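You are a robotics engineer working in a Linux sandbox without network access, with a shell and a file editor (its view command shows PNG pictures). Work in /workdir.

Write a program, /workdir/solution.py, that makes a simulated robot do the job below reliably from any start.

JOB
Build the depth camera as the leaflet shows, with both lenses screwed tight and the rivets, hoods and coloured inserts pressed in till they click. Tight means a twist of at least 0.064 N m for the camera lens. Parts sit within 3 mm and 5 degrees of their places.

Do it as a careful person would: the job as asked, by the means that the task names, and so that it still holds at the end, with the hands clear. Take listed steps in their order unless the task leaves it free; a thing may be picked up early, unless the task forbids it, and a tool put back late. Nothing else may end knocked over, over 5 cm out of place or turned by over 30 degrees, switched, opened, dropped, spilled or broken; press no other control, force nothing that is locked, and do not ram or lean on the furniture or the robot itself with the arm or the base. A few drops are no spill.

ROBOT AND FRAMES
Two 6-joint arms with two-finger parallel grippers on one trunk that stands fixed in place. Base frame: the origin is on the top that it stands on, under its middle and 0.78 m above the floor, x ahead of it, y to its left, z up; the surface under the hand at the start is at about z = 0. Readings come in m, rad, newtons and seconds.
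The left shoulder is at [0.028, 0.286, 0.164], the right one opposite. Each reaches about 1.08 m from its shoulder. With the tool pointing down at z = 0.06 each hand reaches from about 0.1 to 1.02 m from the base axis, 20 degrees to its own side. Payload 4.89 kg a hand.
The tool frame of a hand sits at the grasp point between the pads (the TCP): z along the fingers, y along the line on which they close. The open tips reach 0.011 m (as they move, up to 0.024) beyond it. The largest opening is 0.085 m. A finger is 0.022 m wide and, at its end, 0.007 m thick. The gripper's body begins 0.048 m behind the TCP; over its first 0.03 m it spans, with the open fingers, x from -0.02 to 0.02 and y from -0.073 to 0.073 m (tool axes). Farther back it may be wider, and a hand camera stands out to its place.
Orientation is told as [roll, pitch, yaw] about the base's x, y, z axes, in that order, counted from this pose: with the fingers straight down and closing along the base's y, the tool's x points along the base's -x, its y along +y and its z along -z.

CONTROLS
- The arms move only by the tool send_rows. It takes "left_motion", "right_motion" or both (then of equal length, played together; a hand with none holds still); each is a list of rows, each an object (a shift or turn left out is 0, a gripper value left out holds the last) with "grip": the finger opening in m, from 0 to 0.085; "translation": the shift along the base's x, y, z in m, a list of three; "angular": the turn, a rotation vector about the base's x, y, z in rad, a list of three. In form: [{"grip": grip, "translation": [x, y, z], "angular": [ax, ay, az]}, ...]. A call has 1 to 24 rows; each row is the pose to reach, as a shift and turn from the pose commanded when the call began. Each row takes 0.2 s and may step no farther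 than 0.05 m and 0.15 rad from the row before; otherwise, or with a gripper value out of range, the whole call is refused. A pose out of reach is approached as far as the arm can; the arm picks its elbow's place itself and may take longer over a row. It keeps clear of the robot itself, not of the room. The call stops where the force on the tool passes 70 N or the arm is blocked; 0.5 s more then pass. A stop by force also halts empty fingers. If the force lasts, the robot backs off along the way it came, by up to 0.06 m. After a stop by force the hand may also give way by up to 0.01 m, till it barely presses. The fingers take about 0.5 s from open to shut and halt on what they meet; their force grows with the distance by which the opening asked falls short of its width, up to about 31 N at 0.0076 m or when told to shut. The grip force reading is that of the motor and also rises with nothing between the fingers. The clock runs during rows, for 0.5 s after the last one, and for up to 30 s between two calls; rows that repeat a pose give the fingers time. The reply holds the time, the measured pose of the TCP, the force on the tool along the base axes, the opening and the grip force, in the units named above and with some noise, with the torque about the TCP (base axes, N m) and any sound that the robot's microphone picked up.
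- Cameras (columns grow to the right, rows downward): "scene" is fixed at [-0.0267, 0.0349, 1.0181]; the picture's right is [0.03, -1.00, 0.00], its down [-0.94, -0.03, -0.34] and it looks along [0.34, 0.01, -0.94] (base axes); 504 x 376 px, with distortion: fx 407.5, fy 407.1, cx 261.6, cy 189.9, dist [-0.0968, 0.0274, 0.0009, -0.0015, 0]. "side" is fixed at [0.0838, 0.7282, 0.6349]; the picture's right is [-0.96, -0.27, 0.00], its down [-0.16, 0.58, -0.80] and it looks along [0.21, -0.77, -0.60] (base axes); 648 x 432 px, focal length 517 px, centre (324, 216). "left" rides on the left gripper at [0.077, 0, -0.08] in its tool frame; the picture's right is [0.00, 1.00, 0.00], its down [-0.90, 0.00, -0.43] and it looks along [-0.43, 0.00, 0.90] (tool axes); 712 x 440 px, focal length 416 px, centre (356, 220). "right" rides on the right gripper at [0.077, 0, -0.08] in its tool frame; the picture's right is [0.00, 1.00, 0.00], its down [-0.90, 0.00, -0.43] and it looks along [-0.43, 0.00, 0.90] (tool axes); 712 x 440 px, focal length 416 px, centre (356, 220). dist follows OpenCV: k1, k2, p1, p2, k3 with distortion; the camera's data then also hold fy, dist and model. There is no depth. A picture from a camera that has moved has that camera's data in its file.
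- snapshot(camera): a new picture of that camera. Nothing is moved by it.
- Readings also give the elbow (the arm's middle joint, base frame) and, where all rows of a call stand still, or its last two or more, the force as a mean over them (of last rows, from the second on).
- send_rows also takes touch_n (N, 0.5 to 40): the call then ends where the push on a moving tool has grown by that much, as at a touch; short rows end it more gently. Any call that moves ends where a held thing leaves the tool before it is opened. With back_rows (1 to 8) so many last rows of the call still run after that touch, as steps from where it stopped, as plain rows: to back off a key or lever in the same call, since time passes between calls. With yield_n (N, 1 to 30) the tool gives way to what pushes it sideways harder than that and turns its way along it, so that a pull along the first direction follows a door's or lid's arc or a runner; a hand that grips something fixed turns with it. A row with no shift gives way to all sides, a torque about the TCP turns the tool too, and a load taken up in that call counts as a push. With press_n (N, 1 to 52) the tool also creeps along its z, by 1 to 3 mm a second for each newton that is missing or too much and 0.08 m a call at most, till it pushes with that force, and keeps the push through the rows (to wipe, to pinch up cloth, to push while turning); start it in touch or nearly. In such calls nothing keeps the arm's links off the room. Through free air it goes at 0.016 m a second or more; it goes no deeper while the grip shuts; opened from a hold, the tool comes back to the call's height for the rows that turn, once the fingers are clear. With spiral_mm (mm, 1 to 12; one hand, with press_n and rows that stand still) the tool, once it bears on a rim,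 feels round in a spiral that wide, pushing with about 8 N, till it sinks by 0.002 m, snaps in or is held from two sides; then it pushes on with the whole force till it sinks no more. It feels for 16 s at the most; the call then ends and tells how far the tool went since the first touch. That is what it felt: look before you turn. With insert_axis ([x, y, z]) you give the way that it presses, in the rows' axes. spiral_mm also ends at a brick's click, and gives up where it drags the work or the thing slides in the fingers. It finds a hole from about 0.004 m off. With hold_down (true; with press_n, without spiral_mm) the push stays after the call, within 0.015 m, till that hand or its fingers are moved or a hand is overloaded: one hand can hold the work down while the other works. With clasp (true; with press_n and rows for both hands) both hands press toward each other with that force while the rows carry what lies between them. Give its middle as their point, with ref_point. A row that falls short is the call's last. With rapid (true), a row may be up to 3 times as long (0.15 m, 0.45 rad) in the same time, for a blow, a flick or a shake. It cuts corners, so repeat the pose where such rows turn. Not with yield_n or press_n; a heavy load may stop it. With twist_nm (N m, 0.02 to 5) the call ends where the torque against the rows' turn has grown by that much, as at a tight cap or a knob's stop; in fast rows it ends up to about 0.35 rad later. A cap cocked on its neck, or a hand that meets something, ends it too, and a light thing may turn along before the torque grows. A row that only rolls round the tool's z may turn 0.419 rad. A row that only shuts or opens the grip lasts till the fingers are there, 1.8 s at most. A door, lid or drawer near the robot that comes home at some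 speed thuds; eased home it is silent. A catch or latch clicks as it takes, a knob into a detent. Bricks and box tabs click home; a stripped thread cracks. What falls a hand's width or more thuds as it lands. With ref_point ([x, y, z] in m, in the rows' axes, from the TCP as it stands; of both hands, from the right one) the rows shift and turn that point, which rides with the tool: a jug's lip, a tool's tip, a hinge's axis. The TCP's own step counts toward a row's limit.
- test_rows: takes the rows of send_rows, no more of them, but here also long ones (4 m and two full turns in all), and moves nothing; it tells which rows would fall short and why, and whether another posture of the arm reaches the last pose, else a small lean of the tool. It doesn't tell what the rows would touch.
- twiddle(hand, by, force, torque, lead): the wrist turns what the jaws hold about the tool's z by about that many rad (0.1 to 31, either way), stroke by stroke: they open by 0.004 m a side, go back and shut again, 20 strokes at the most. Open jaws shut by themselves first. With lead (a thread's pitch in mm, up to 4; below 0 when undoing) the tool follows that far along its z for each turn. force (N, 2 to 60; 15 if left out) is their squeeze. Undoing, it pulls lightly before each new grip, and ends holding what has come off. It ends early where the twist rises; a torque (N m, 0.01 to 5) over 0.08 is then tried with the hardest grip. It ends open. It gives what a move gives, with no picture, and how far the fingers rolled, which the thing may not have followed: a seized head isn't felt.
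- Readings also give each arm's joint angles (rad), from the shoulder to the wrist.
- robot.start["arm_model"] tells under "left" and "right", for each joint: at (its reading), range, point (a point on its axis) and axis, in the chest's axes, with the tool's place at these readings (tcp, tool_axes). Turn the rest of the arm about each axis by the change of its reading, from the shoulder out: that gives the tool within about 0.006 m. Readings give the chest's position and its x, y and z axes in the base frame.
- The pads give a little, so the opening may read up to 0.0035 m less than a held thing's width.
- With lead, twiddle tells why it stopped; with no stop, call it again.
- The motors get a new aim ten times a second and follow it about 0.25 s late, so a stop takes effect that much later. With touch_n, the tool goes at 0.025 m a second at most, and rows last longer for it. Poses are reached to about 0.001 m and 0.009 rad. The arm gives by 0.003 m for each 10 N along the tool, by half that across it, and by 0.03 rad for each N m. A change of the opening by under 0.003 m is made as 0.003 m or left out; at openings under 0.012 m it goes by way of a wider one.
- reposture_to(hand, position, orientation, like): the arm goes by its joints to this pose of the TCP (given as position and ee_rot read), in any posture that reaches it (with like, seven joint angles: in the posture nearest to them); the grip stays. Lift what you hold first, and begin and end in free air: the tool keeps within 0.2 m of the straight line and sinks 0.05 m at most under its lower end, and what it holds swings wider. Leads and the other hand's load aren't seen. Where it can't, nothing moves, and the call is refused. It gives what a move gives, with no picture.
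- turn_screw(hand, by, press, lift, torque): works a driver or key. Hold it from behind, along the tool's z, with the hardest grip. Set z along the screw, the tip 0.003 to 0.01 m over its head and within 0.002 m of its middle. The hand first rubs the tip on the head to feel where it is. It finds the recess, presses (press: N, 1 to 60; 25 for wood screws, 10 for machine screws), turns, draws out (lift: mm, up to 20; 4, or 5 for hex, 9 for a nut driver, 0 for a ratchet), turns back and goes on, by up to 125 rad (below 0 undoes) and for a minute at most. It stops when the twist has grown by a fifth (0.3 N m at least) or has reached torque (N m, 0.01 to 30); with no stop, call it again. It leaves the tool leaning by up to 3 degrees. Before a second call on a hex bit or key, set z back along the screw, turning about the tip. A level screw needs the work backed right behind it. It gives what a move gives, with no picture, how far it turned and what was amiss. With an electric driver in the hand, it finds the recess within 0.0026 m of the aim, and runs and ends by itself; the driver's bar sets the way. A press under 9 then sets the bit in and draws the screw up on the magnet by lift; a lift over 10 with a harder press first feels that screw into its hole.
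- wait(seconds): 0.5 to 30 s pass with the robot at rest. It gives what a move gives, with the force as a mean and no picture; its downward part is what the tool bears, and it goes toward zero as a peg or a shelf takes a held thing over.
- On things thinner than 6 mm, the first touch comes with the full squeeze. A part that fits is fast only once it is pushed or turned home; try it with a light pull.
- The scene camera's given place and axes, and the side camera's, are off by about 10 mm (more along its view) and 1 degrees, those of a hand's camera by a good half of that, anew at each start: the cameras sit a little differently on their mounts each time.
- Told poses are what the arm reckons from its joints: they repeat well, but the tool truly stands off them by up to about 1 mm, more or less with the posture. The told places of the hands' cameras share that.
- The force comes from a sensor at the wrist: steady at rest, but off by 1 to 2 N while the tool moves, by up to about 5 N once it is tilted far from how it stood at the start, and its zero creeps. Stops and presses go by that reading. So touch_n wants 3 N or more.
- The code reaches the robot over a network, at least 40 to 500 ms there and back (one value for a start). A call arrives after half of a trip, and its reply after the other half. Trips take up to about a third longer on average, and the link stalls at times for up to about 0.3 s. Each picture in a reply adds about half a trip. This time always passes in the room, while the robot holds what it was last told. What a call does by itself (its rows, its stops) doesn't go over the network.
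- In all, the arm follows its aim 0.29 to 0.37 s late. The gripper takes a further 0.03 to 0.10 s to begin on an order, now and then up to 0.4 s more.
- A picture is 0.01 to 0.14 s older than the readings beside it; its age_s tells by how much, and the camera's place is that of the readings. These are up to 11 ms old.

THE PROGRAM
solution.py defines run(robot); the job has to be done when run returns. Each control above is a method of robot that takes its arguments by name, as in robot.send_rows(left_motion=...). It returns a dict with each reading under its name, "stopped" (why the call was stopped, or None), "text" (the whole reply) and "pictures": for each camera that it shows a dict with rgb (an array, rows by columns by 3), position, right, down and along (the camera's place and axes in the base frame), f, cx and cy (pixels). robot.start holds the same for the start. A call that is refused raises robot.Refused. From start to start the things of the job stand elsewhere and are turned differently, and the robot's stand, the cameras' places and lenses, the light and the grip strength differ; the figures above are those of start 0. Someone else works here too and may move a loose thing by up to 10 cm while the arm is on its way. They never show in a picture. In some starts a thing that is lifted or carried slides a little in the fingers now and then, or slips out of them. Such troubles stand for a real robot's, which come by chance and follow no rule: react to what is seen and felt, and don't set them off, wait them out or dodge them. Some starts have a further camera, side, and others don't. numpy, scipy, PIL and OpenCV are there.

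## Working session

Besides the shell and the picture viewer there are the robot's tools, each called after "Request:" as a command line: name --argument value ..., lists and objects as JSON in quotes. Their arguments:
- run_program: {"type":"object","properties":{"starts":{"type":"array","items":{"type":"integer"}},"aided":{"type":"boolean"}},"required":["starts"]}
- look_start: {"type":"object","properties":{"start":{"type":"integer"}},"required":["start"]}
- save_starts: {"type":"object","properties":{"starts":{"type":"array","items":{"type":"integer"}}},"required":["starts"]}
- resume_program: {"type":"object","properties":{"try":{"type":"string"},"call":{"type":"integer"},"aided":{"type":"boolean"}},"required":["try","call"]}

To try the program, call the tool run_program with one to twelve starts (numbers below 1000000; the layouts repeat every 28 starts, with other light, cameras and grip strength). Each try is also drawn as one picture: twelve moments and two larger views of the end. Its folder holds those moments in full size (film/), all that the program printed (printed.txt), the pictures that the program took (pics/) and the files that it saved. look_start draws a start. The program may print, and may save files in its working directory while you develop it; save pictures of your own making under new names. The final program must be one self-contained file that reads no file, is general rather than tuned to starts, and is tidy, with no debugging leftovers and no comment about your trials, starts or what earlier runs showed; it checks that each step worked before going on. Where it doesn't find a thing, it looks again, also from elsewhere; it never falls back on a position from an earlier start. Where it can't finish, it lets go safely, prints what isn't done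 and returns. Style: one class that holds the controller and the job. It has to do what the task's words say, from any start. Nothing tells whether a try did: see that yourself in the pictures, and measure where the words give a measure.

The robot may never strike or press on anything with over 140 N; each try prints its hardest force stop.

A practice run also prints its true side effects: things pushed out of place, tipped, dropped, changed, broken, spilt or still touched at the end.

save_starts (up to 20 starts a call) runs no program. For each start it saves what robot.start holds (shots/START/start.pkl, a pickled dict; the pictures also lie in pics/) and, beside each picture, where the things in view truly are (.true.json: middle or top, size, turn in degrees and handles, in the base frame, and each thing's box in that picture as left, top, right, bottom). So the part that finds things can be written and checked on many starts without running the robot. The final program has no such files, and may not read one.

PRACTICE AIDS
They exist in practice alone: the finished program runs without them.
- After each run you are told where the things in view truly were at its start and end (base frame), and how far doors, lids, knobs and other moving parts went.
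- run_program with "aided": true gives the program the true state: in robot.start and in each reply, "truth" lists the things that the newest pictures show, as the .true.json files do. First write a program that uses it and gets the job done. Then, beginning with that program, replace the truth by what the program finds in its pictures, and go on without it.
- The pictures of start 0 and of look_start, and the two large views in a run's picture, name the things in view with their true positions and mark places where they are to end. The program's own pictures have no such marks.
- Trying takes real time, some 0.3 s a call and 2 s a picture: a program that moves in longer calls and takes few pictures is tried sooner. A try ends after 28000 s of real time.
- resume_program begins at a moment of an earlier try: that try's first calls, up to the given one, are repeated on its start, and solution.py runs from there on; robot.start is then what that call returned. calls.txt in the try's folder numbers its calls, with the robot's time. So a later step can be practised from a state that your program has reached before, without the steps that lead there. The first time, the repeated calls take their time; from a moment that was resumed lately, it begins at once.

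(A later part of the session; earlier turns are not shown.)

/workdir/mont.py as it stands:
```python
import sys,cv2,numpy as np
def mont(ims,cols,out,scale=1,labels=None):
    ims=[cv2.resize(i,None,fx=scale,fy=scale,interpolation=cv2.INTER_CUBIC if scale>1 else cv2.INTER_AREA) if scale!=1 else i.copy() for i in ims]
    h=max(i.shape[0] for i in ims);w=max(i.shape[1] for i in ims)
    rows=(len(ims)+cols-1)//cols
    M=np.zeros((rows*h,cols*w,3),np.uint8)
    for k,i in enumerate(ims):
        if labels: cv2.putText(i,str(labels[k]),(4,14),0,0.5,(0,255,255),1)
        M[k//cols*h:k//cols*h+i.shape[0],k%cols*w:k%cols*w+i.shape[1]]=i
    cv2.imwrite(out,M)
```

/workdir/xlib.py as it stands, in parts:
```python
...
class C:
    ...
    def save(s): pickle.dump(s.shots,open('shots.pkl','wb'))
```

```bash
cd /workdir; grep -v -E "^(left_(force|moment|grip|elbow)|right_(force|moment|grip|elbow)|chest)" runs/004_start0/printed.txt | cut -c1-400 | head -50;  python3 -c "
from mont import *
import pickle
S=pickle.load(open('runs/004_start0/shots.pkl','rb'))
print([(i,s['hand'][0],s['tag']) for i,s in enumerate(S)])
mont([s['rgb'][::-1,::-1,::-1].copy() for s in S if s['tag'] in('other','trunk','grip')],3,'view/a.png',0.93)
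"
```

```text
21.8 [0.4455, 0.1199, 0.1648] [0.0, -0.202, 0.003] [0.4452 0.12   0.1648]
23.0 [0.4455, 0.1199, 0.1648] [0.0, -0.202, 0.003] [0.4452 0.12   0.1648]
24.1 [0.4455, 0.1199, 0.1648] [0.0, -0.202, 0.003] [0.4452 0.12   0.1648]
25.1 [0.4455, 0.1199, 0.1648] [0.0, -0.202, 0.003] [0.4452 0.12   0.1648]
0.085 27.2 0.0851 0.0
0.07 28.5 0.0703 0.1
0.05 29.7 0.0505 0.1
0.03 31.0 0.0304 0.0
0.015 32.3 0.0152 0.0
0.0 33.6 0.0 22.4
SHORT right [ 0.241  -0.2693  0.0768] t: 168.9
left_position: [0.3005, 0.452, 0.3]
left_ee_rot: [0.199, -0.246, 1.78]
left_joint angles: [-0.415, -0.552, 0.0, 2.073, 1.372, 1.848, 1.41]
right_position: [0.2457, -0.269, 0.0768]
right_ee_rot: [0.019, -0.12, 0.52]
right_joint angles: [-0.009, -0.766, 0.0, 2.765, 2.093, 1.492, -0.527]
right hand out of reach, approached as far as the arm can: row 7 (row 7: the arm would meet the robot's body; short by 0.004 m and 0.087 rad)
right joints allow a turn about the tool's z of: [0.0, -2.443]
SHORT right [ 0.2409 -0.2709  0.0768] t: 170.1
left_position: [0.3005, 0.452, 0.3]
left_ee_rot: [0.199, -0.246, 1.78]
left_joint angles: [-0.415, -0.552, 0.0, 2.073, 1.372, 1.848, 1.41]
right_position: [0.2457, -0.2695, 0.0767]
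right_ee_rot: [0.021, -0.121, 0.492]
right_joint angles: [-0.009, -0.768, 0.0, 2.765, 2.094, 1.496, -0.499]
right hand out of reach, approached as far as the arm can: row 1 (row 1: the arm would meet the robot's body; short by 0.0 m and 0.122 rad)
right joints allow a turn about the tool's z of: [0.0, -2.443]
SHORT right [0.3, -0.2, 0.25] t: 172.4
left_position: [0.3005, 0.452, 0.3]
left_ee_rot: [0.199, -0.246, 1.78]
left_joint angles: [-0.415, -0.552, 0.0, 2.073, 1.372, 1.848, 1.41]
right_position: [0.2648, -0.2469, 0.1324]
right_ee_rot: [-0.126, -0.398, 1.247]
right_joint angles: [-0.302, -1.103, 0.0, 2.716, 1.759, 1.18, -1.494]
right hand out of reach, approached as far as the arm can: row 7 (row 7: the arm would meet the robot's body; short by 0.014 m and 0.175 rad)
right joints allow a turn about the tool's z of: [0.349, 0.0]
SHORT left [0.3, 0.1, 0.2] t: 182.4
left_position: [0.3008, 0.103, 0.2001]
left_ee_rot: [0.204, -0.246, 1.028]
left_joint angles: [0.707, -0.044, 0.0, 1.963, 1.674, 1.775, 1.785]
right_position: [0.2649, -0.2469, 0.1324]
right_ee_rot: [-0.127, -0.398, 1.247]
right_joint angles: [-0.302, -1.103, 0.0, 2.716, 1.759, 1.18, -1.494]
left joints allow a turn about the tool's z of: [4.712, -1.222]
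SHORT left [0.3, 0.3, 0.2] t: 184.4
left_position: [0.3004, 0.3031, 0.2007]
left_ee_rot: [0.202, -0.241, 1.03]
left_joint angles: [0.209, -0.466, 0.0, 2.297, 1.712, 1.862, 1.281]
right_position: [0.2649, -0.2469, 0.1325]
[(0, 'l', 'cal'), (1, 'l', 'cal'), (2, 'l', 'cal'), (3, 'l', 'cal'), (4, 'l', 'cal'), (5, 'l', 'cal'), (6, 'l', 'cal'), (7, 'l', 'cal'), (8, 'l', 'grip'), (9, 'l', 'grip'), (10, 'l', 'grip'), (11, 'l', 'grip'), (12, 'l', 'grip'), (13, 'l', 'grip'), (14, 'l', 'board'), (15, 'l', 'board'), (16, 'l', 'board'), (17, 'l', 'board'), (18, 'l', 'back'), (19, 'l', 'back'), (20, 'l', 'back'), (21, 'l', 'back'), (22, 'l', 'back'), (23, 'l', 'small'), (24, 'l', 'small'), (25, 'l', 'small'), (26, 'l', 'small'), (27, 'l', 'small'), (28, 'l', 'small'), (29, 'l', 'small'), (30, 'l', 'small'), (31, 'l', 'small'), (32, 'l', 'small'), (33, 'l', 'small'), (34, 'l', 'small'), (35, 'l', 'small'), (36, 'l', 'small'), (37, 'l', 'small'), (38, 'r', 'cal'), (39, 'r', 'cal'), (40, 'r', 'cal'), (41, 'r', 'cal'), (42, 'r', 'cal'), (43, 'r', 'cal'), (44, 'r', 'cal'), (45, 'r', 'cal'), (46, 'r', 'cover'), (47, 'r', 'cover'), (48, 'r', 'cover'), (49, 'r', 'cover'), (50, 'r', 'small'), (51, 'r', 'small'), (52, 'r', 'small'), (53, 'r', 'small'), (54, 'r', 'small'), (55, 'r', 'small'), (56, 'r', 'small'), (57, 'r', 'small'), (58, 'r', 'small'), (59, 'r', 'small'), (60, 'r', 'small'), (61, 'r', 'small'), (62, 'r', 'other'), (63, 'r', 'other'), (64, 'r', 'other'), (65, 'r', 'other'), (66, 'r', 'other'), (67, 'r', 'trunk')]
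```

View /workdir/view/a.png

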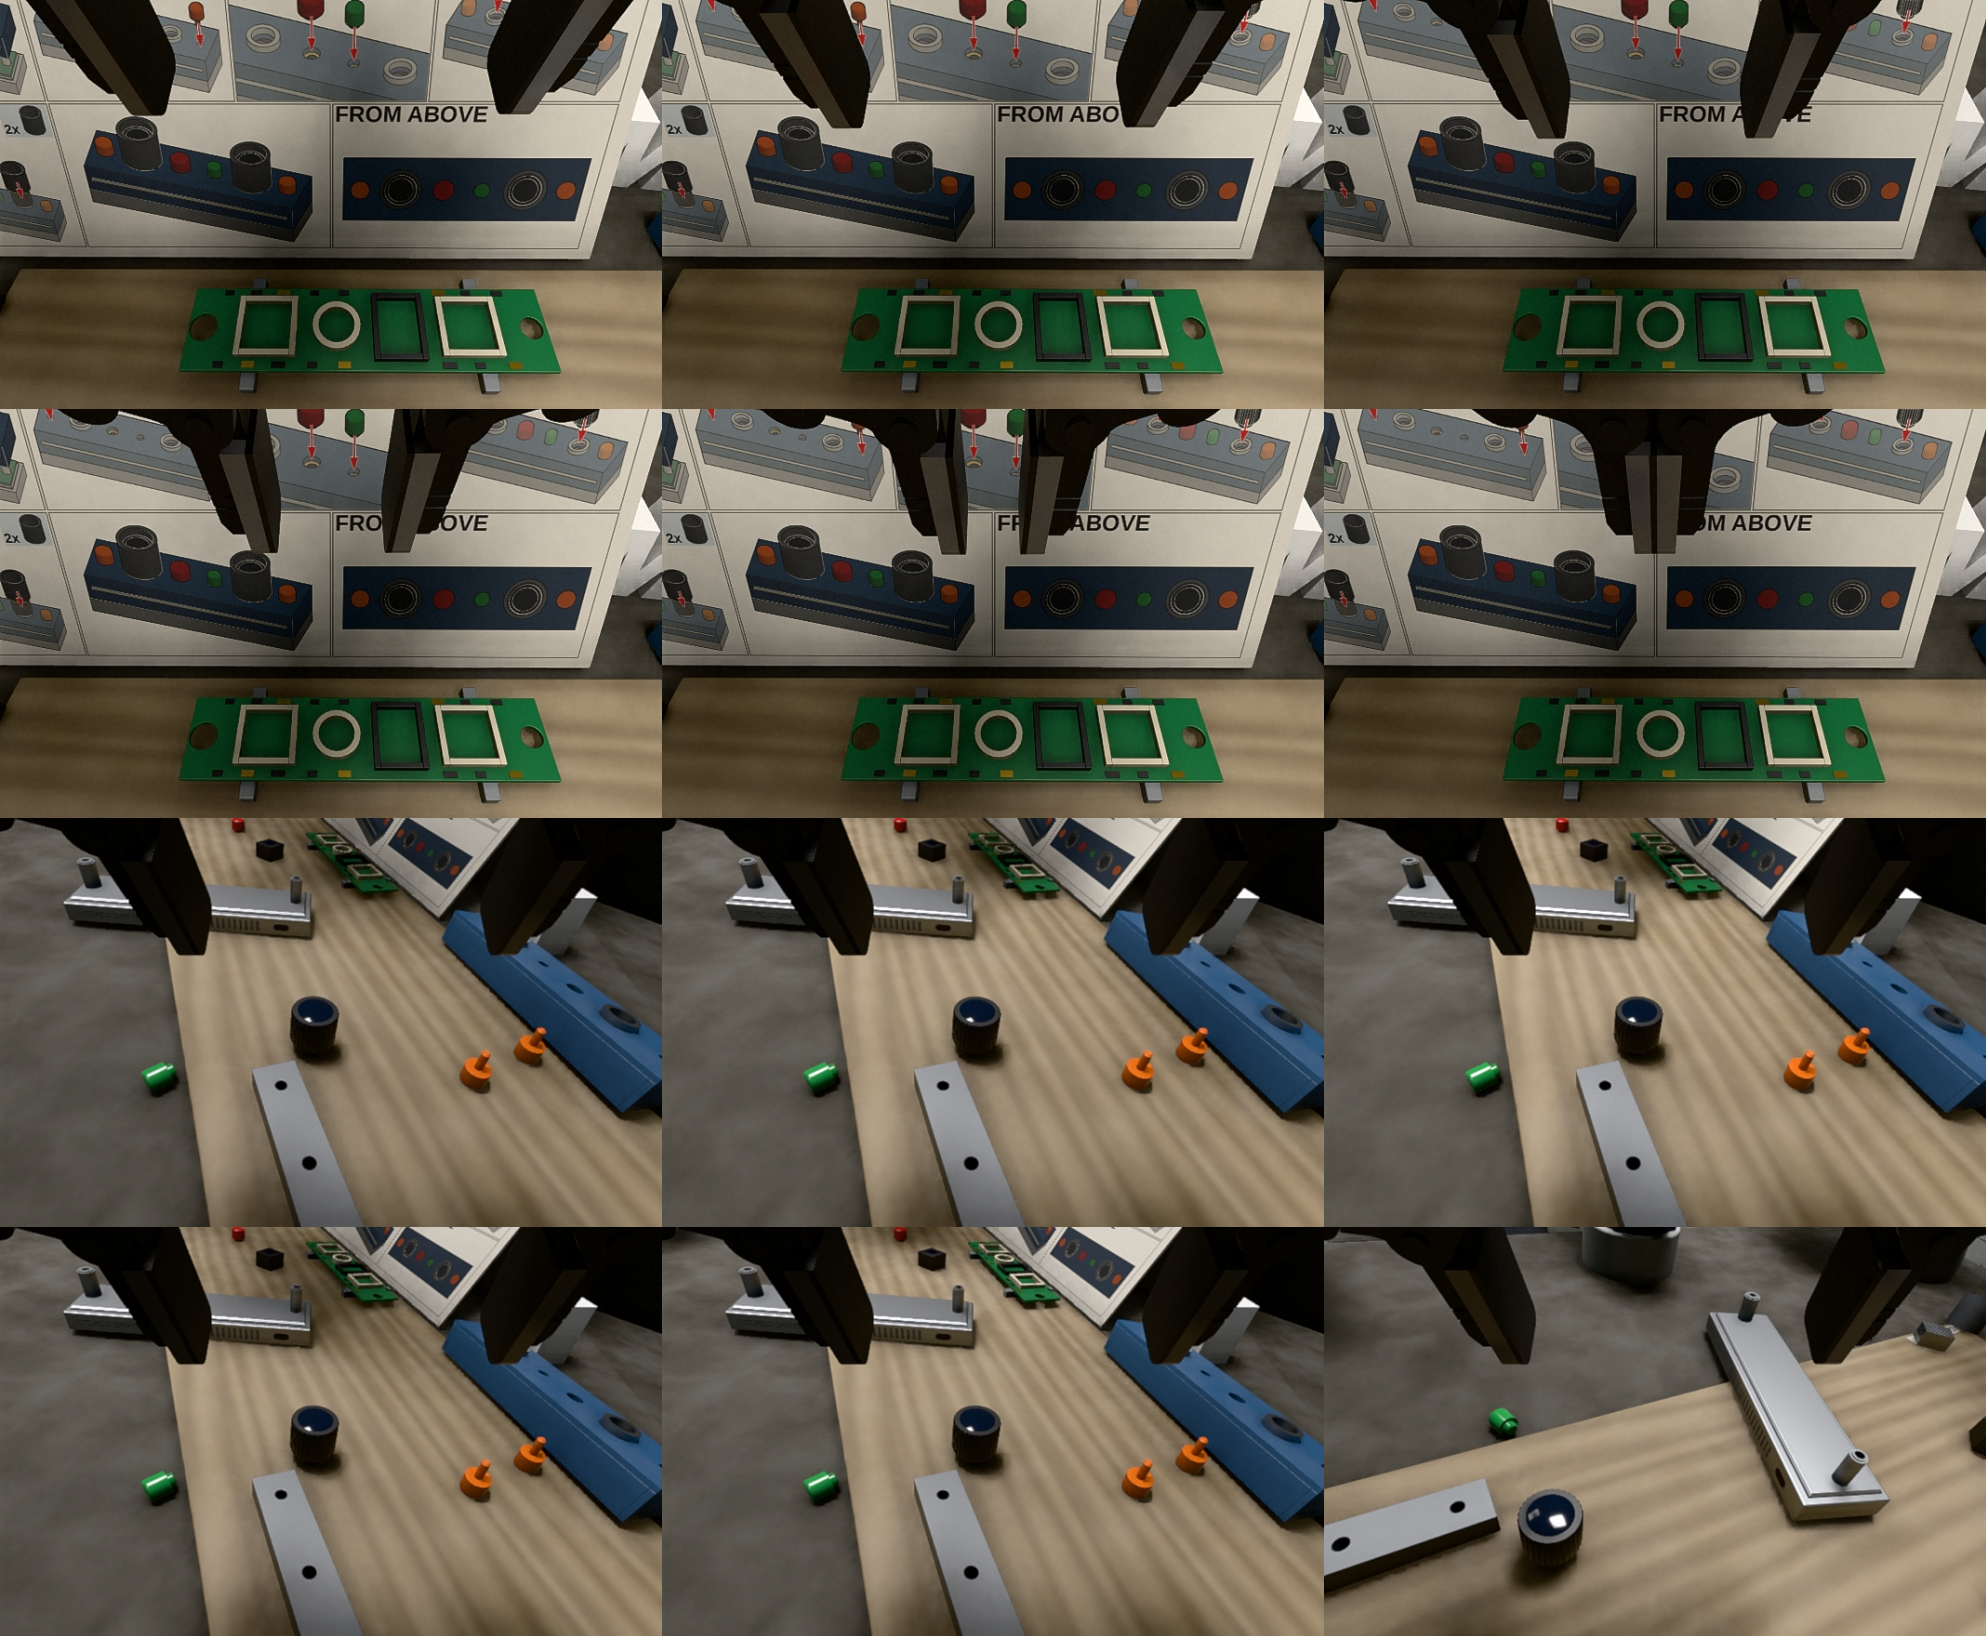

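```bash
cd /workdir; cat > cal0.py <<'E'
import pickle,cv2,numpy as np,itertools,time,sys
from scipy.spatial.transform import Rotation as Rot
from scipy.optimize import least_squares
np.set_printoptions(precision=3,suppress=True,linewidth=200)
def told(s):
    R=np.array([s['right'],s['down'],s['along']]).T
    u,_,v=np.linalg.svd(R); return u@v,np.array(s['position'])
def true(s,x):
    R,p=told(s); return R@Rot.from_rotvec(x[:3]).as_matrix(),p+R@x[3:6]
def calib(S,free=0):
    sift=cv2.SIFT_create(1500,contrastThreshold=0.03,enable_precise_upscale=True)
    F=[sift.detectAndCompute(cv2.cvtColor(s['rgb'],cv2.COLOR_RGB2GRAY),None) for s in S]
    M=[]
    for i,j in itertools.combinations(range(len(S)),2):
        m=[a for a,b in cv2.BFMatcher().knnMatch(F[i][1],F[j][1],k=2) if a.distance<0.75*b.distance]
        a=np.array([F[i][0][x.queryIdx].pt for x in m]);b=np.array([F[j][0][x.trainIdx].pt for x in m])
        if len(m)<20: continue
        H,k=cv2.findHomography(a,b,cv2.RANSAC,1.0);k=k.ravel()>0
        if k.sum()>=25 and np.median(np.linalg.norm(a[k]-b[k],axis=1))>3: M.append((i,j,a[k],b[k]))
    print(len(M),sum(len(m[2]) for m in M))
    n=len(S)
    def res(x):
        cams=[]
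        for i,s in enumerate(S):
            R,p=true(s,x[:6] if s['hand']=='left' else x[6:12])
            if s['hand']=='right': p=p+x[15:18]
            if free: R=Rot.from_rotvec(x[20+6*i:23+6*i]).as_matrix()@R;p=p+x[23+6*i:26+6*i]
            cams.append((R,p))
        out=[]
        nv=x[12:15]; c=np.array([356+x[18],220+x[19]])
        for i,j,a,b in M:
            R,p=cams[i]; d=np.c_[(a-c)/416,np.ones(len(a))]@R.T
            X=p+d*((1-nv@p)/(d@nv))[:,None]
            R,p=cams[j]; q=(X-p)@R
            out.append((q[:,:2]/q[:,2:]*416+c-b).ravel())
        out.append(x[18:20]*100)
        if free: out.append((x[20:].reshape(-1,6)/[free*2,free*2,free*2,free,free,free]).ravel()*0.3)
        return np.concatenate(out)
    x=np.zeros(20+6*n*(free>0));x[12:15]=[1/0.48,0,-0.7/0.48];x[18:20]=-0.5*0
    r=least_squares(res,x,loss='soft_l1',f_scale=0.5,x_scale='jac',max_nfev=40)
    x=r.x;print('rms',np.std(r.fun),'L',np.degrees(x[:3]),x[3:6]*1e3,'R',np.degrees(x[6:9]),x[9:12]*1e3,'off',x[15:18]*1e3,'plane',x[12:15]/np.linalg.norm(x[12:15]),1/np.linalg.norm(x[12:15]))
    if free: print(x[20:].reshape(-1,6)*1e3)
    return x
if __name__=='__main__':
    S=[s for s in pickle.load(open(sys.argv[1],'rb')) if s['tag']=='cal']
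    x=calib(S); np.save('cal_004.npy',x)
    calib(S,0.0005)
E
time python3 cal0.py runs/004_start0/shots.pkl
```

```text
120 7346
rms 0.7973084756048241 L [-0.029  0.468  0.287] [-0.788 -0.292 13.162] R [0.246 0.068 0.262] [ 4.953  2.837 -4.168] off [0.632 0.848 0.408] plane [ 0.865 -0.004 -0.502] 0.4120326505508544
120 7346
rms 0.6829794270920949 L [0.015 0.331 0.087] [ 0.27   0.563 13.269] R [ 0.257 -0.04   0.076] [ 5.141  3.448 -3.725] off [0.513 1.641 0.697] plane [ 0.866 -0.004 -0.501] 0.4125690822918613
[[ -0.218   4.769  -0.825   0.965   0.252   1.169]
 [  0.162  -1.075   0.137   0.108  -0.287  -0.207]
 [  0.366   0.449   0.655   0.121  -0.031  -0.052]
 [ -0.413   0.631  -0.137  -0.03    0.366   0.345]
 [  1.328   1.012   0.815   0.201  -0.094  -0.007]
 [ -0.553  -0.142   0.112  -0.139   0.068   0.085]
 [  0.151  -1.174  -0.465  -0.138  -0.065  -0.07 ]
 [  0.095 -11.316  -0.028  -1.721  -0.187  -1.755]
 [ -0.293   0.742  -0.55   -0.087   0.208   0.242]
 [ -0.171  -0.093   0.222   0.245  -0.15   -0.248]
 [  0.349  -1.94    0.196  -0.101   0.067  -0.269]
 [ -0.677   0.819   0.237  -0.075   0.027   0.037]
 [  0.468   0.9     0.173   0.149  -0.106   0.552]
 [ -0.612   0.268  -0.355   0.174   0.067  -0.052]
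 [  0.363  -0.888   0.114  -0.134  -0.092  -0.132]
 [ -0.176  -0.99   -0.321  -0.162  -0.016  -0.053]]
real	0m39.876s
user	0m52.644s
sys	0m1.004s
```

```bash
cd /workdir; cat > cal1.py <<'E'
from cal0 import *
S=[s for s in pickle.load(open('runs/004_start0/shots.pkl','rb')) if s['tag']=='cal']
x=np.load('cal_004.npy')
n=len(S)
def cams(x,free):
    out=[]
    for i,s in enumerate(S):
        R,p=true(s,x[:6] if s['hand']=='left' else x[6:12])
        if s['hand']=='right': p=p+x[15:18]
        if free: R=Rot.from_rotvec(x[20+6*i:23+6*i]).as_matrix()@R;p=p+x[23+6*i:26+6*i]
        out.append((R,p))
    return out
def proj(c,X,cc=(355.5,219.5),f=416):
    q=(X-c[1])@c[0]; return q[...,:2]/q[...,2:]*f+cc
nv=x[12:15]/np.linalg.norm(x[12:15]);d=1/np.linalg.norm(x[12:15])
e1=np.cross([0,0,1],nv);e1/=np.linalg.norm(e1);e2=np.cross(nv,e1)
o=np.array([0,0.175,0.0]);o[0]=(d-nv@o)/nv[0]
u,v=np.meshgrid(np.arange(-0.2,0.2,0.0005),np.arange(0.015,0.29,0.0005))
X=o+u[...,None]*e1+v[...,None]*e2
cs=cams(x,0);I=[];V=[]
for s,c in zip(S,cs):
    g=cv2.cvtColor(s['rgb'],cv2.COLOR_RGB2GRAY).astype(np.float32)
    m=proj(c,X,(356,220)).astype(np.float32)
    w=cv2.remap(g,m[...,0],m[...,1],cv2.INTER_CUBIC); w=cv2.GaussianBlur(w,(0,0),1.2)
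    ok=np.zeros(g.shape,np.uint8);ok[10:-10,10:-10]=1;ok[270:,:215]=0;ok[270:,470:]=0
    V.append(cv2.erode(cv2.remap(ok,m[...,0],m[...,1],cv2.INTER_NEAREST),np.ones((31,31))))
    w=w-cv2.GaussianBlur(w,(0,0),6); w/=np.sqrt(cv2.GaussianBlur(w*w,(0,0),10))+2
    I.append(np.clip(w*45+128,0,255).astype(np.uint8))
ref=np.median(np.array(I),0).astype(np.uint8)
ref=I[0]
P=cv2.goodFeaturesToTrack(ref,300,0.05,14,mask=V[0],blockSize=9)
obs=[]
for i in range(n):
    Q,st,err=cv2.calcOpticalFlowPyrLK(ref,I[i],P,None,winSize=(21,21),maxLevel=1)
    q=Q[:,0];qi=np.clip(q.round().astype(int),0,np.array(u.shape[::-1])-1)
    ok=(st[:,0]>0)&(V[i][qi[:,1],qi[:,0]]>0)&(err[:,0]<16)
    Y=o+(q[:,:1]*0.0005-0.2)*e1+(q[:,1:]*0.0005+0.015)*e2
    px=proj(cs[i],Y,(356,220));px[~ok]=np.nan;obs.append(px);print(ok.sum(),end=' ')
obs=np.array(obs);keep=np.isfinite(obs[...,0]).sum(0)>=4;obs=obs[:,keep];ok=np.isfinite(obs[...,0]);obs=np.nan_to_num(obs)
def res(x,free,intr):
    cs=cams(x,free);c=np.array([355.5+x[18],219.5+x[19]]);nv=x[12:15];Y=[];f=416+x[-2]
    for (R,p),a in zip(cs,obs):
        nn=(a-c)/f; nn=nn*(1+x[-1]*(nn**2).sum(1,keepdims=True))
        dd=np.c_[nn,np.ones(len(a))]@R.T;Y.append(p+dd*((1-nv@p)/(dd@nv))[:,None])
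    Y=np.array(Y);M=(Y*ok[...,None]).sum(0)/ok.sum(0)[:,None]
    dist=np.array([np.linalg.norm(M-p,axis=1) for R,p in cs])
    out=[((Y-M)/dist[...,None]*416)[ok].ravel(),np.r_[x[18:20],x[-2],x[-1]*400]*(0.01 if intr else 1000)]
    if free: out.append((x[20:-2].reshape(-1,6)/[free*2,free*2,free*2,free,free,free]).ravel()*0.3)
    return np.concatenate(out)
for free,intr in((0,0),(0.0003,0),(0.0003,1)):
    x0=np.r_[x[:18],np.zeros(4+6*n*(free>0))]
    r=least_squares(res,x0,args=(free,intr),loss='soft_l1',f_scale=0.3,x_scale='jac',max_nfev=30);y=r.x
    print('\nrms',np.std(r.fun),'L',np.degrees(y[:3]),y[3:6]*1e3,'R',np.degrees(y[6:9]),y[9:12]*1e3,'off',y[15:18]*1e3,'c',y[18:20],y[-2:],'plane',y[12:15]/np.linalg.norm(y[12:15]),1/np.linalg.norm(y[12:15]))
    if free and not intr: print(y[20:-2].reshape(-1,6)*1e3);np.save('cal_004b.npy',y)
E
time python3 cal1.py
```

```text
116 80 91 109 109 92 95 65 115 80 99 114 110 95 106 80 
rms 0.4601948518066132 L [0.05  0.394 0.269] [-0.741 -0.156 12.602] R [0.299 0.003 0.237] [ 4.925  2.768 -4.623] off [0.677 0.861 0.522] c [-0.  0.] [-0. -0.] plane [ 0.865 -0.004 -0.502] 0.41206665689818306

rms 0.4416550907066991 L [0.026 0.446 0.086] [-1.013 -0.089 12.582] R [0.307 0.044 0.068] [ 4.586  3.116 -4.613] off [0.528 1.012 0.488] c [-0.  0.] [ 0. -0.] plane [ 0.866 -0.003 -0.501] 0.41259685872057444
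[[-0.065  0.021 -0.141  0.04  -0.037  0.001]
 [ 0.038 -0.029 -0.224 -0.005 -0.08  -0.015]
 [-0.058 -0.179 -0.115  0.071 -0.02  -0.135]
 [ 0.236 -0.176  0.5    0.028  0.145  0.127]
 [ 0.111  0.139  0.373 -0.057  0.039 -0.088]
 [-0.418  0.28   0.127 -0.147 -0.042  0.075]
 [-0.289  0.019 -0.014  0.107 -0.048  0.05 ]
 [ 0.052 -0.034 -0.21  -0.046  0.055 -0.018]
 [ 0.161  0.065 -0.217 -0.209 -0.018  0.057]
 [-0.192 -0.149  0.076  0.174  0.055 -0.214]
 [ 0.271 -0.146 -0.365  0.1    0.042  0.013]
 [-0.141  0.213 -0.053 -0.086  0.055 -0.074]
 [ 0.286 -0.131  0.034 -0.004 -0.054  0.194]
 [-0.217  0.028  0.185 -0.031 -0.217  0.051]
 [-0.119 -0.052  0.145 -0.029  0.06  -0.025]
 [ 0.003 -0.033  0.083  0.076  0.039 -0.011]]

rms 0.44029427285945455 L [-0.08   0.435  0.096] [-1.086  0.029 12.142] R [0.2   0.025 0.076] [ 4.562  3.238 -5.06 ] off [0.529 0.992 0.485] c [-0.174  0.852] [ 1.31  -0.003] plane [ 0.865 -0.003 -0.501] 0.41236007960395404
real	0m9.675s
user	0m13.882s
sys	0m0.329s
```

```bash
cd /workdir; cat > geo.py <<'E'
from cal0 import *
from mont import mont
def load(run,cal):
    S=pickle.load(open(f'runs/{run}/shots.pkl','rb')); y=np.load(cal)
    for s in S:
        s['R'],s['p']=true(s,y[:6] if s['hand']=='left' else y[6:12])
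    return S
def proj(s,X):
    q=(np.asarray(X)-s['p'])@s['R']; return q[...,:2]/q[...,2:]*416+(355.5,219.5)
def crop(s,T,half,n=320,gamma=0.75):
    T=np.array(T,float);z=T-s['p'];z/=np.linalg.norm(z)
    up=np.array([0,0,1.]) if abs(z[2])<0.97 else np.array([1.,0,0])
    r=np.cross(z,up);r/=np.linalg.norm(r);d=np.cross(z,r)
    u,v=np.meshgrid(np.linspace(-half,half,n),np.linspace(-half,half,n))
    m=proj(s,T+u[...,None]*r+v[...,None]*d).astype(np.float32)
    im=cv2.remap(s['rgb'][...,::-1],m[...,0],m[...,1],cv2.INTER_CUBIC)
    return ((im/255.)**gamma*255).astype(np.uint8)
def plane(s,T,yaw,hx,hy,res=0.0002,gamma=0.75):
    u,v=np.meshgrid(np.arange(-hx,hx,res),np.arange(hy,-hy,-res))
    c,sn=np.cos(yaw),np.sin(yaw)
    m=proj(s,np.array(T)+u[...,None]*[c,sn,0]+v[...,None]*[-sn,c,0]).astype(np.float32)
    im=cv2.remap(s['rgb'][...,::-1],m[...,0],m[...,1],cv2.INTER_CUBIC)
    return ((im/255.)**gamma*255).astype(np.uint8)
E
python3 -c "
from geo import *
S=load('004_start0','cal_004b.npy')
T=[[0.344,0.134,0.015],[0.326,0.233,0.014],[0.232,0.227,0.015],[0.192,0.173,0.009],[0.22,0.316,0.02]]
ims=[crop(S[23+i],T[i//3],0.027) for i in range(15)]
T=[[0.373,-0.236,0.02],[0.287,-0.183,0.02],[0.199,-0.183,0.006]]
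ims+=[crop(S[50+i],T[i//3],0.027) for i in range(9)]
mont(ims,6,'view/a.png')
mont([S[i]['rgb'][::-1,::-1,::-1].copy() for i in (14,18,19,20,21,46)],2,'view/b.png',1.35)
"
```

```text
(no output)
```

View /workdir/view/a.png

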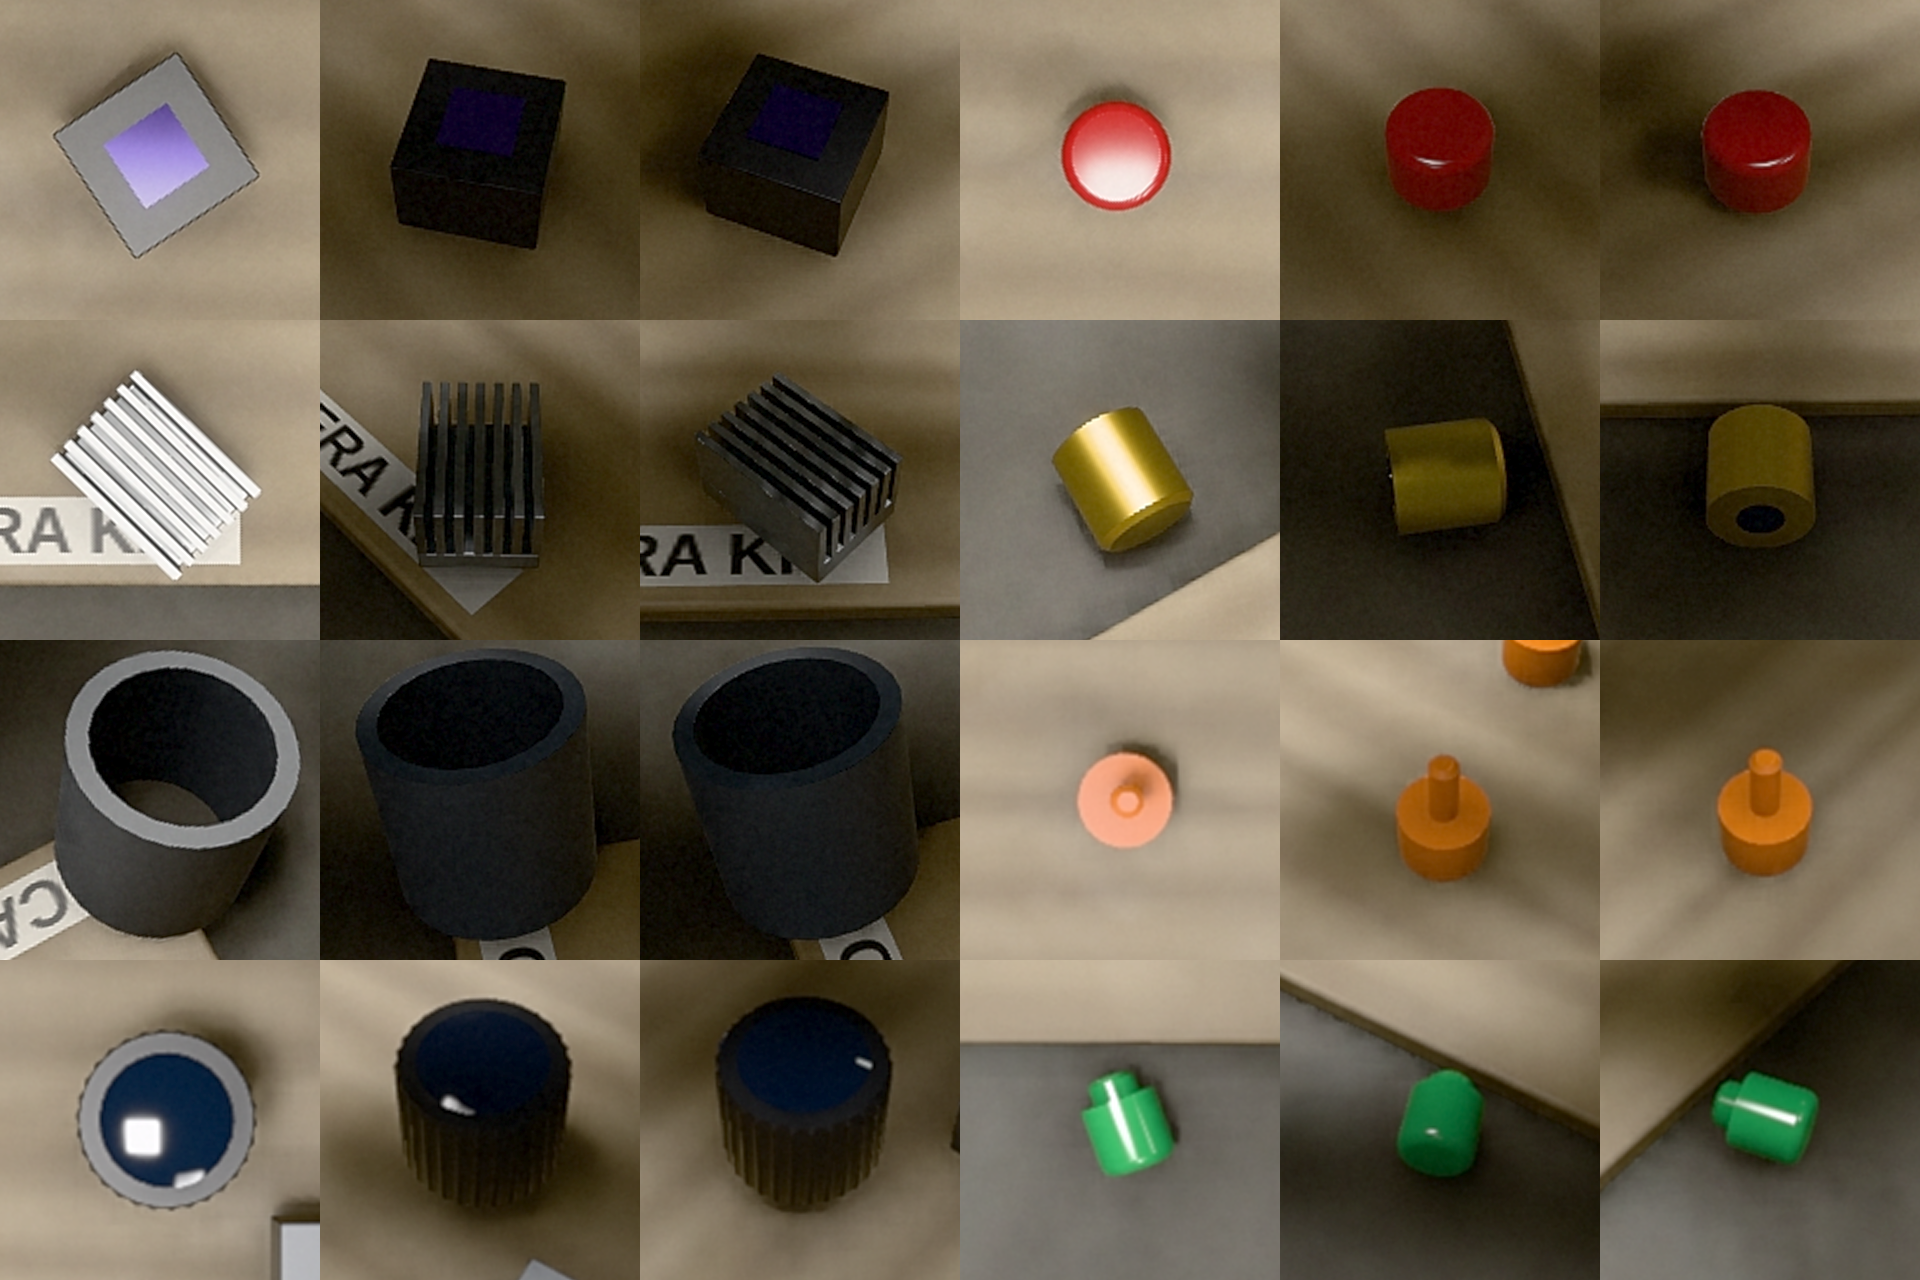

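View /workdir/view/b.png

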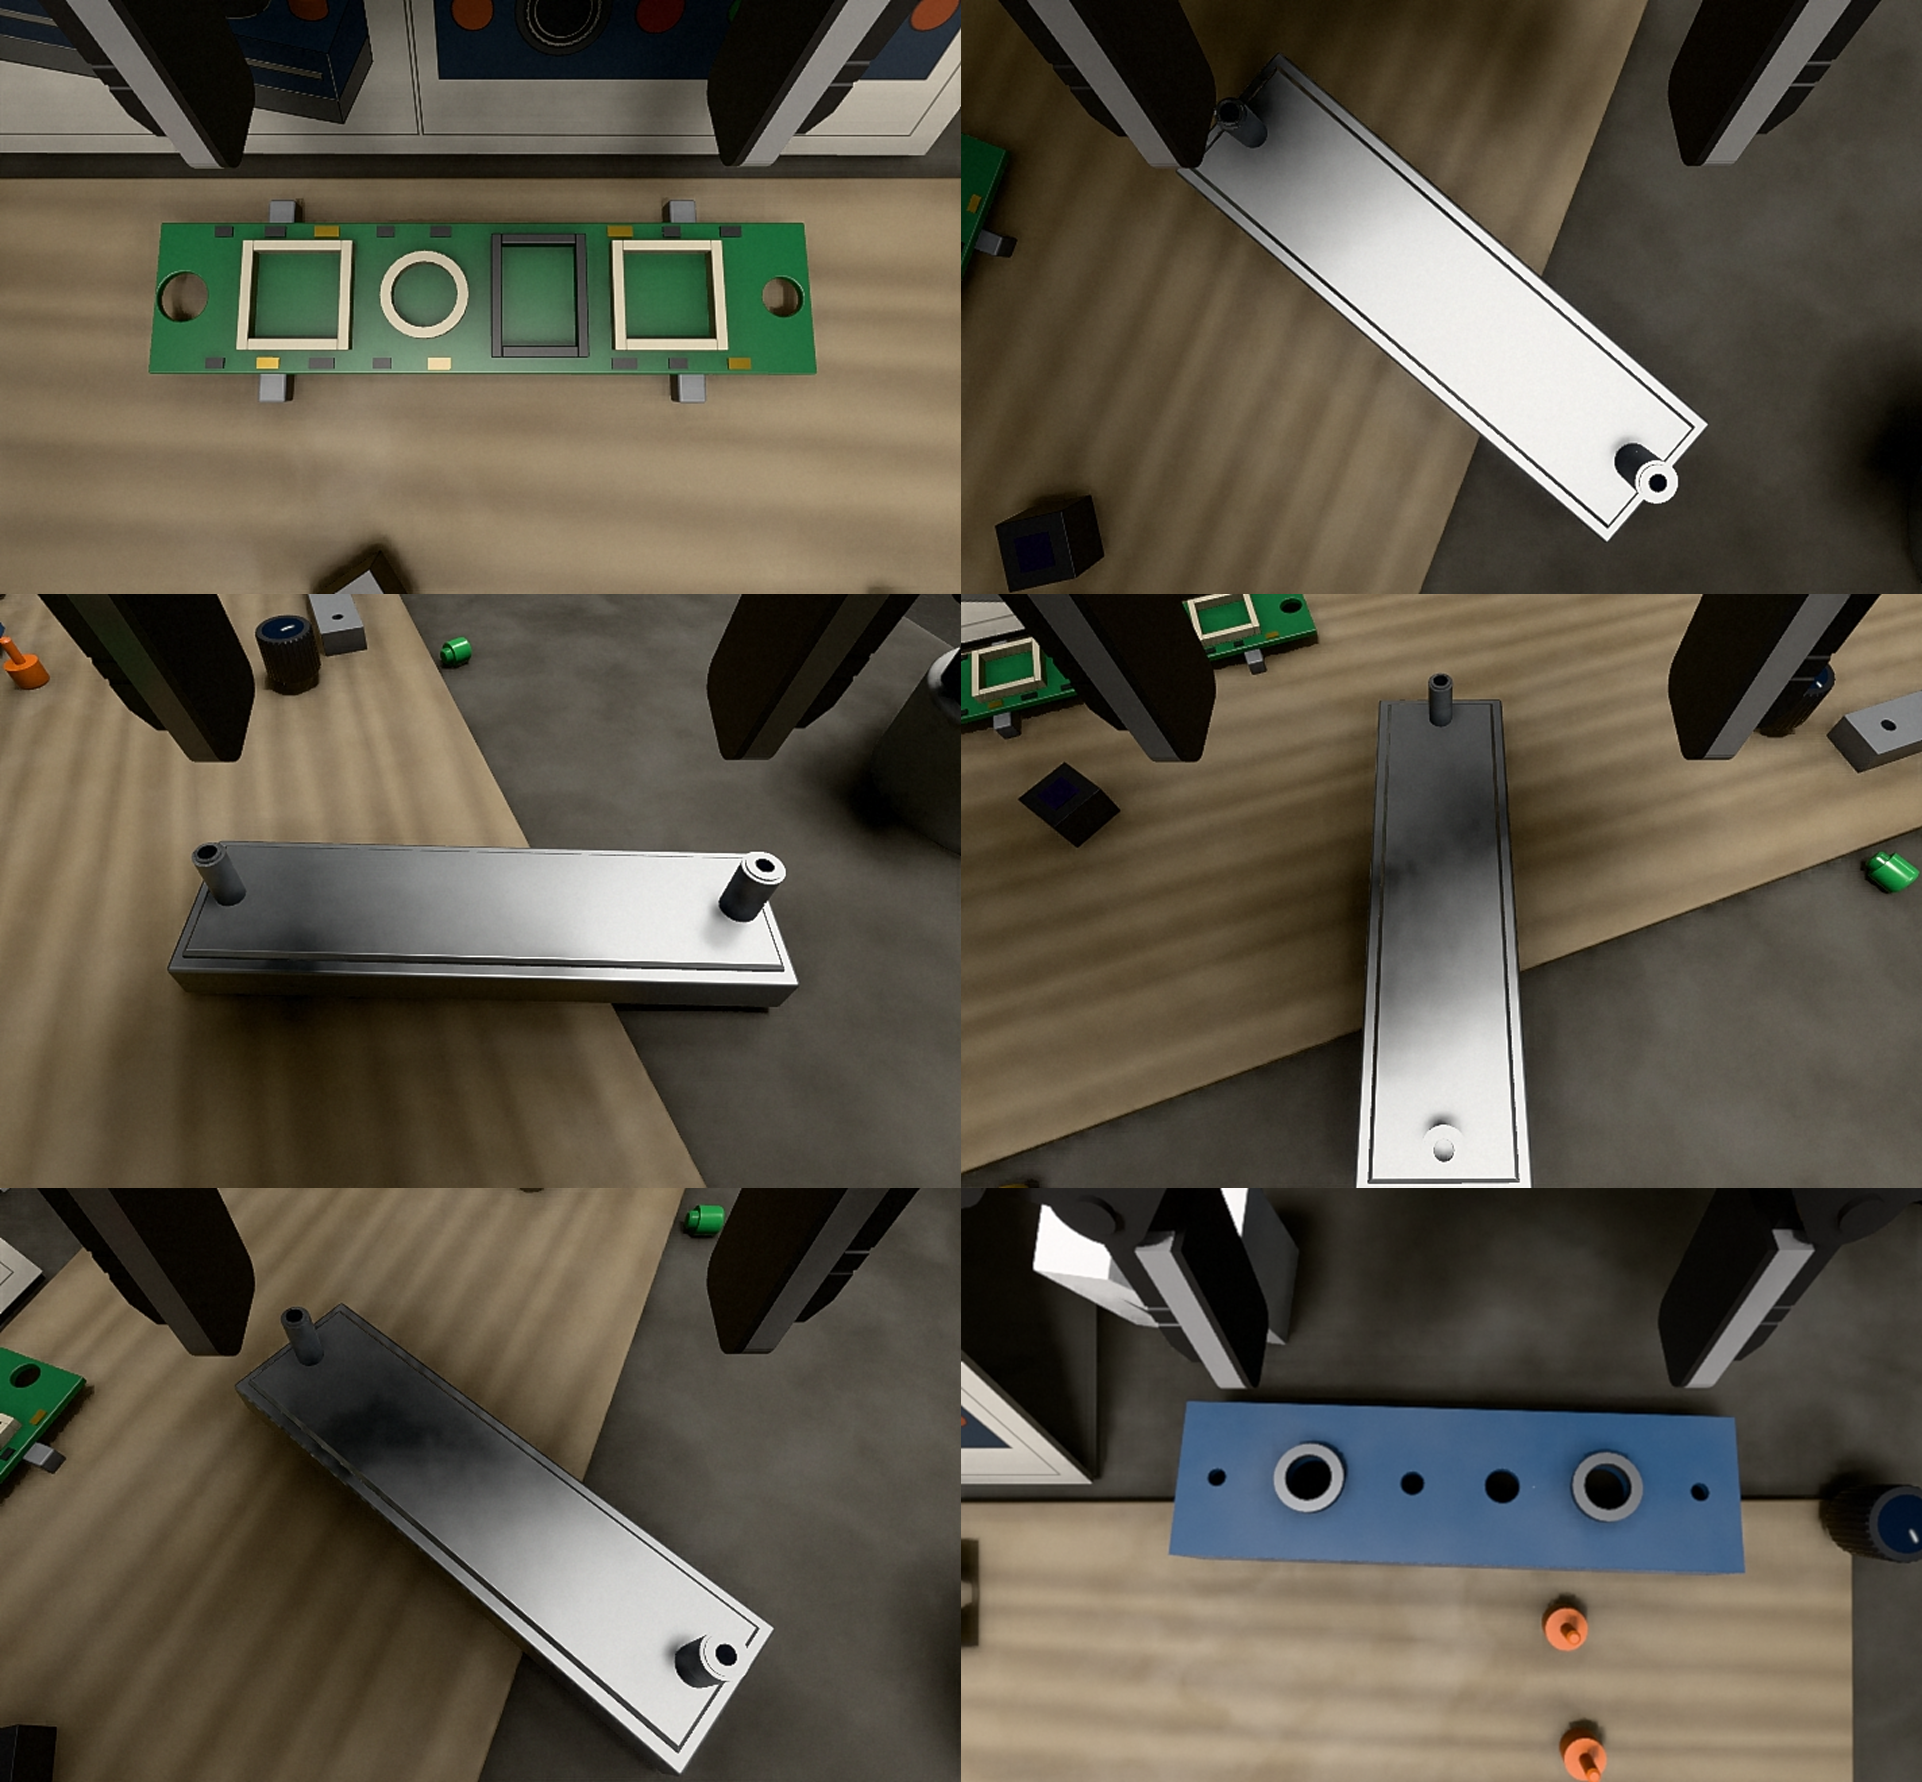

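```bash
cd /workdir; python3 -c "
from mont import *
import os
mont([cv2.imread(f'shots/{s}/pics/000_side.png') for s in (1,2,3,4,5,7,8,11,13,16,20,22) if os.path.exists(f'shots/{s}/pics/000_side.png')],3,'view/a.png',1)
print([s for s in range(40) if not os.path.exists(f'shots/{s}/pics/000_side.png')])
"; ls runs/004_start0/film
```

```text
[]
00_0s.png
01_18s.png
02_28s.png
03_45s.png
04_58s.png
05_77s.png
06_92s.png
07_111s.png
08_125s.png
09_149s.png
10_167s.png
11_188s.png
```

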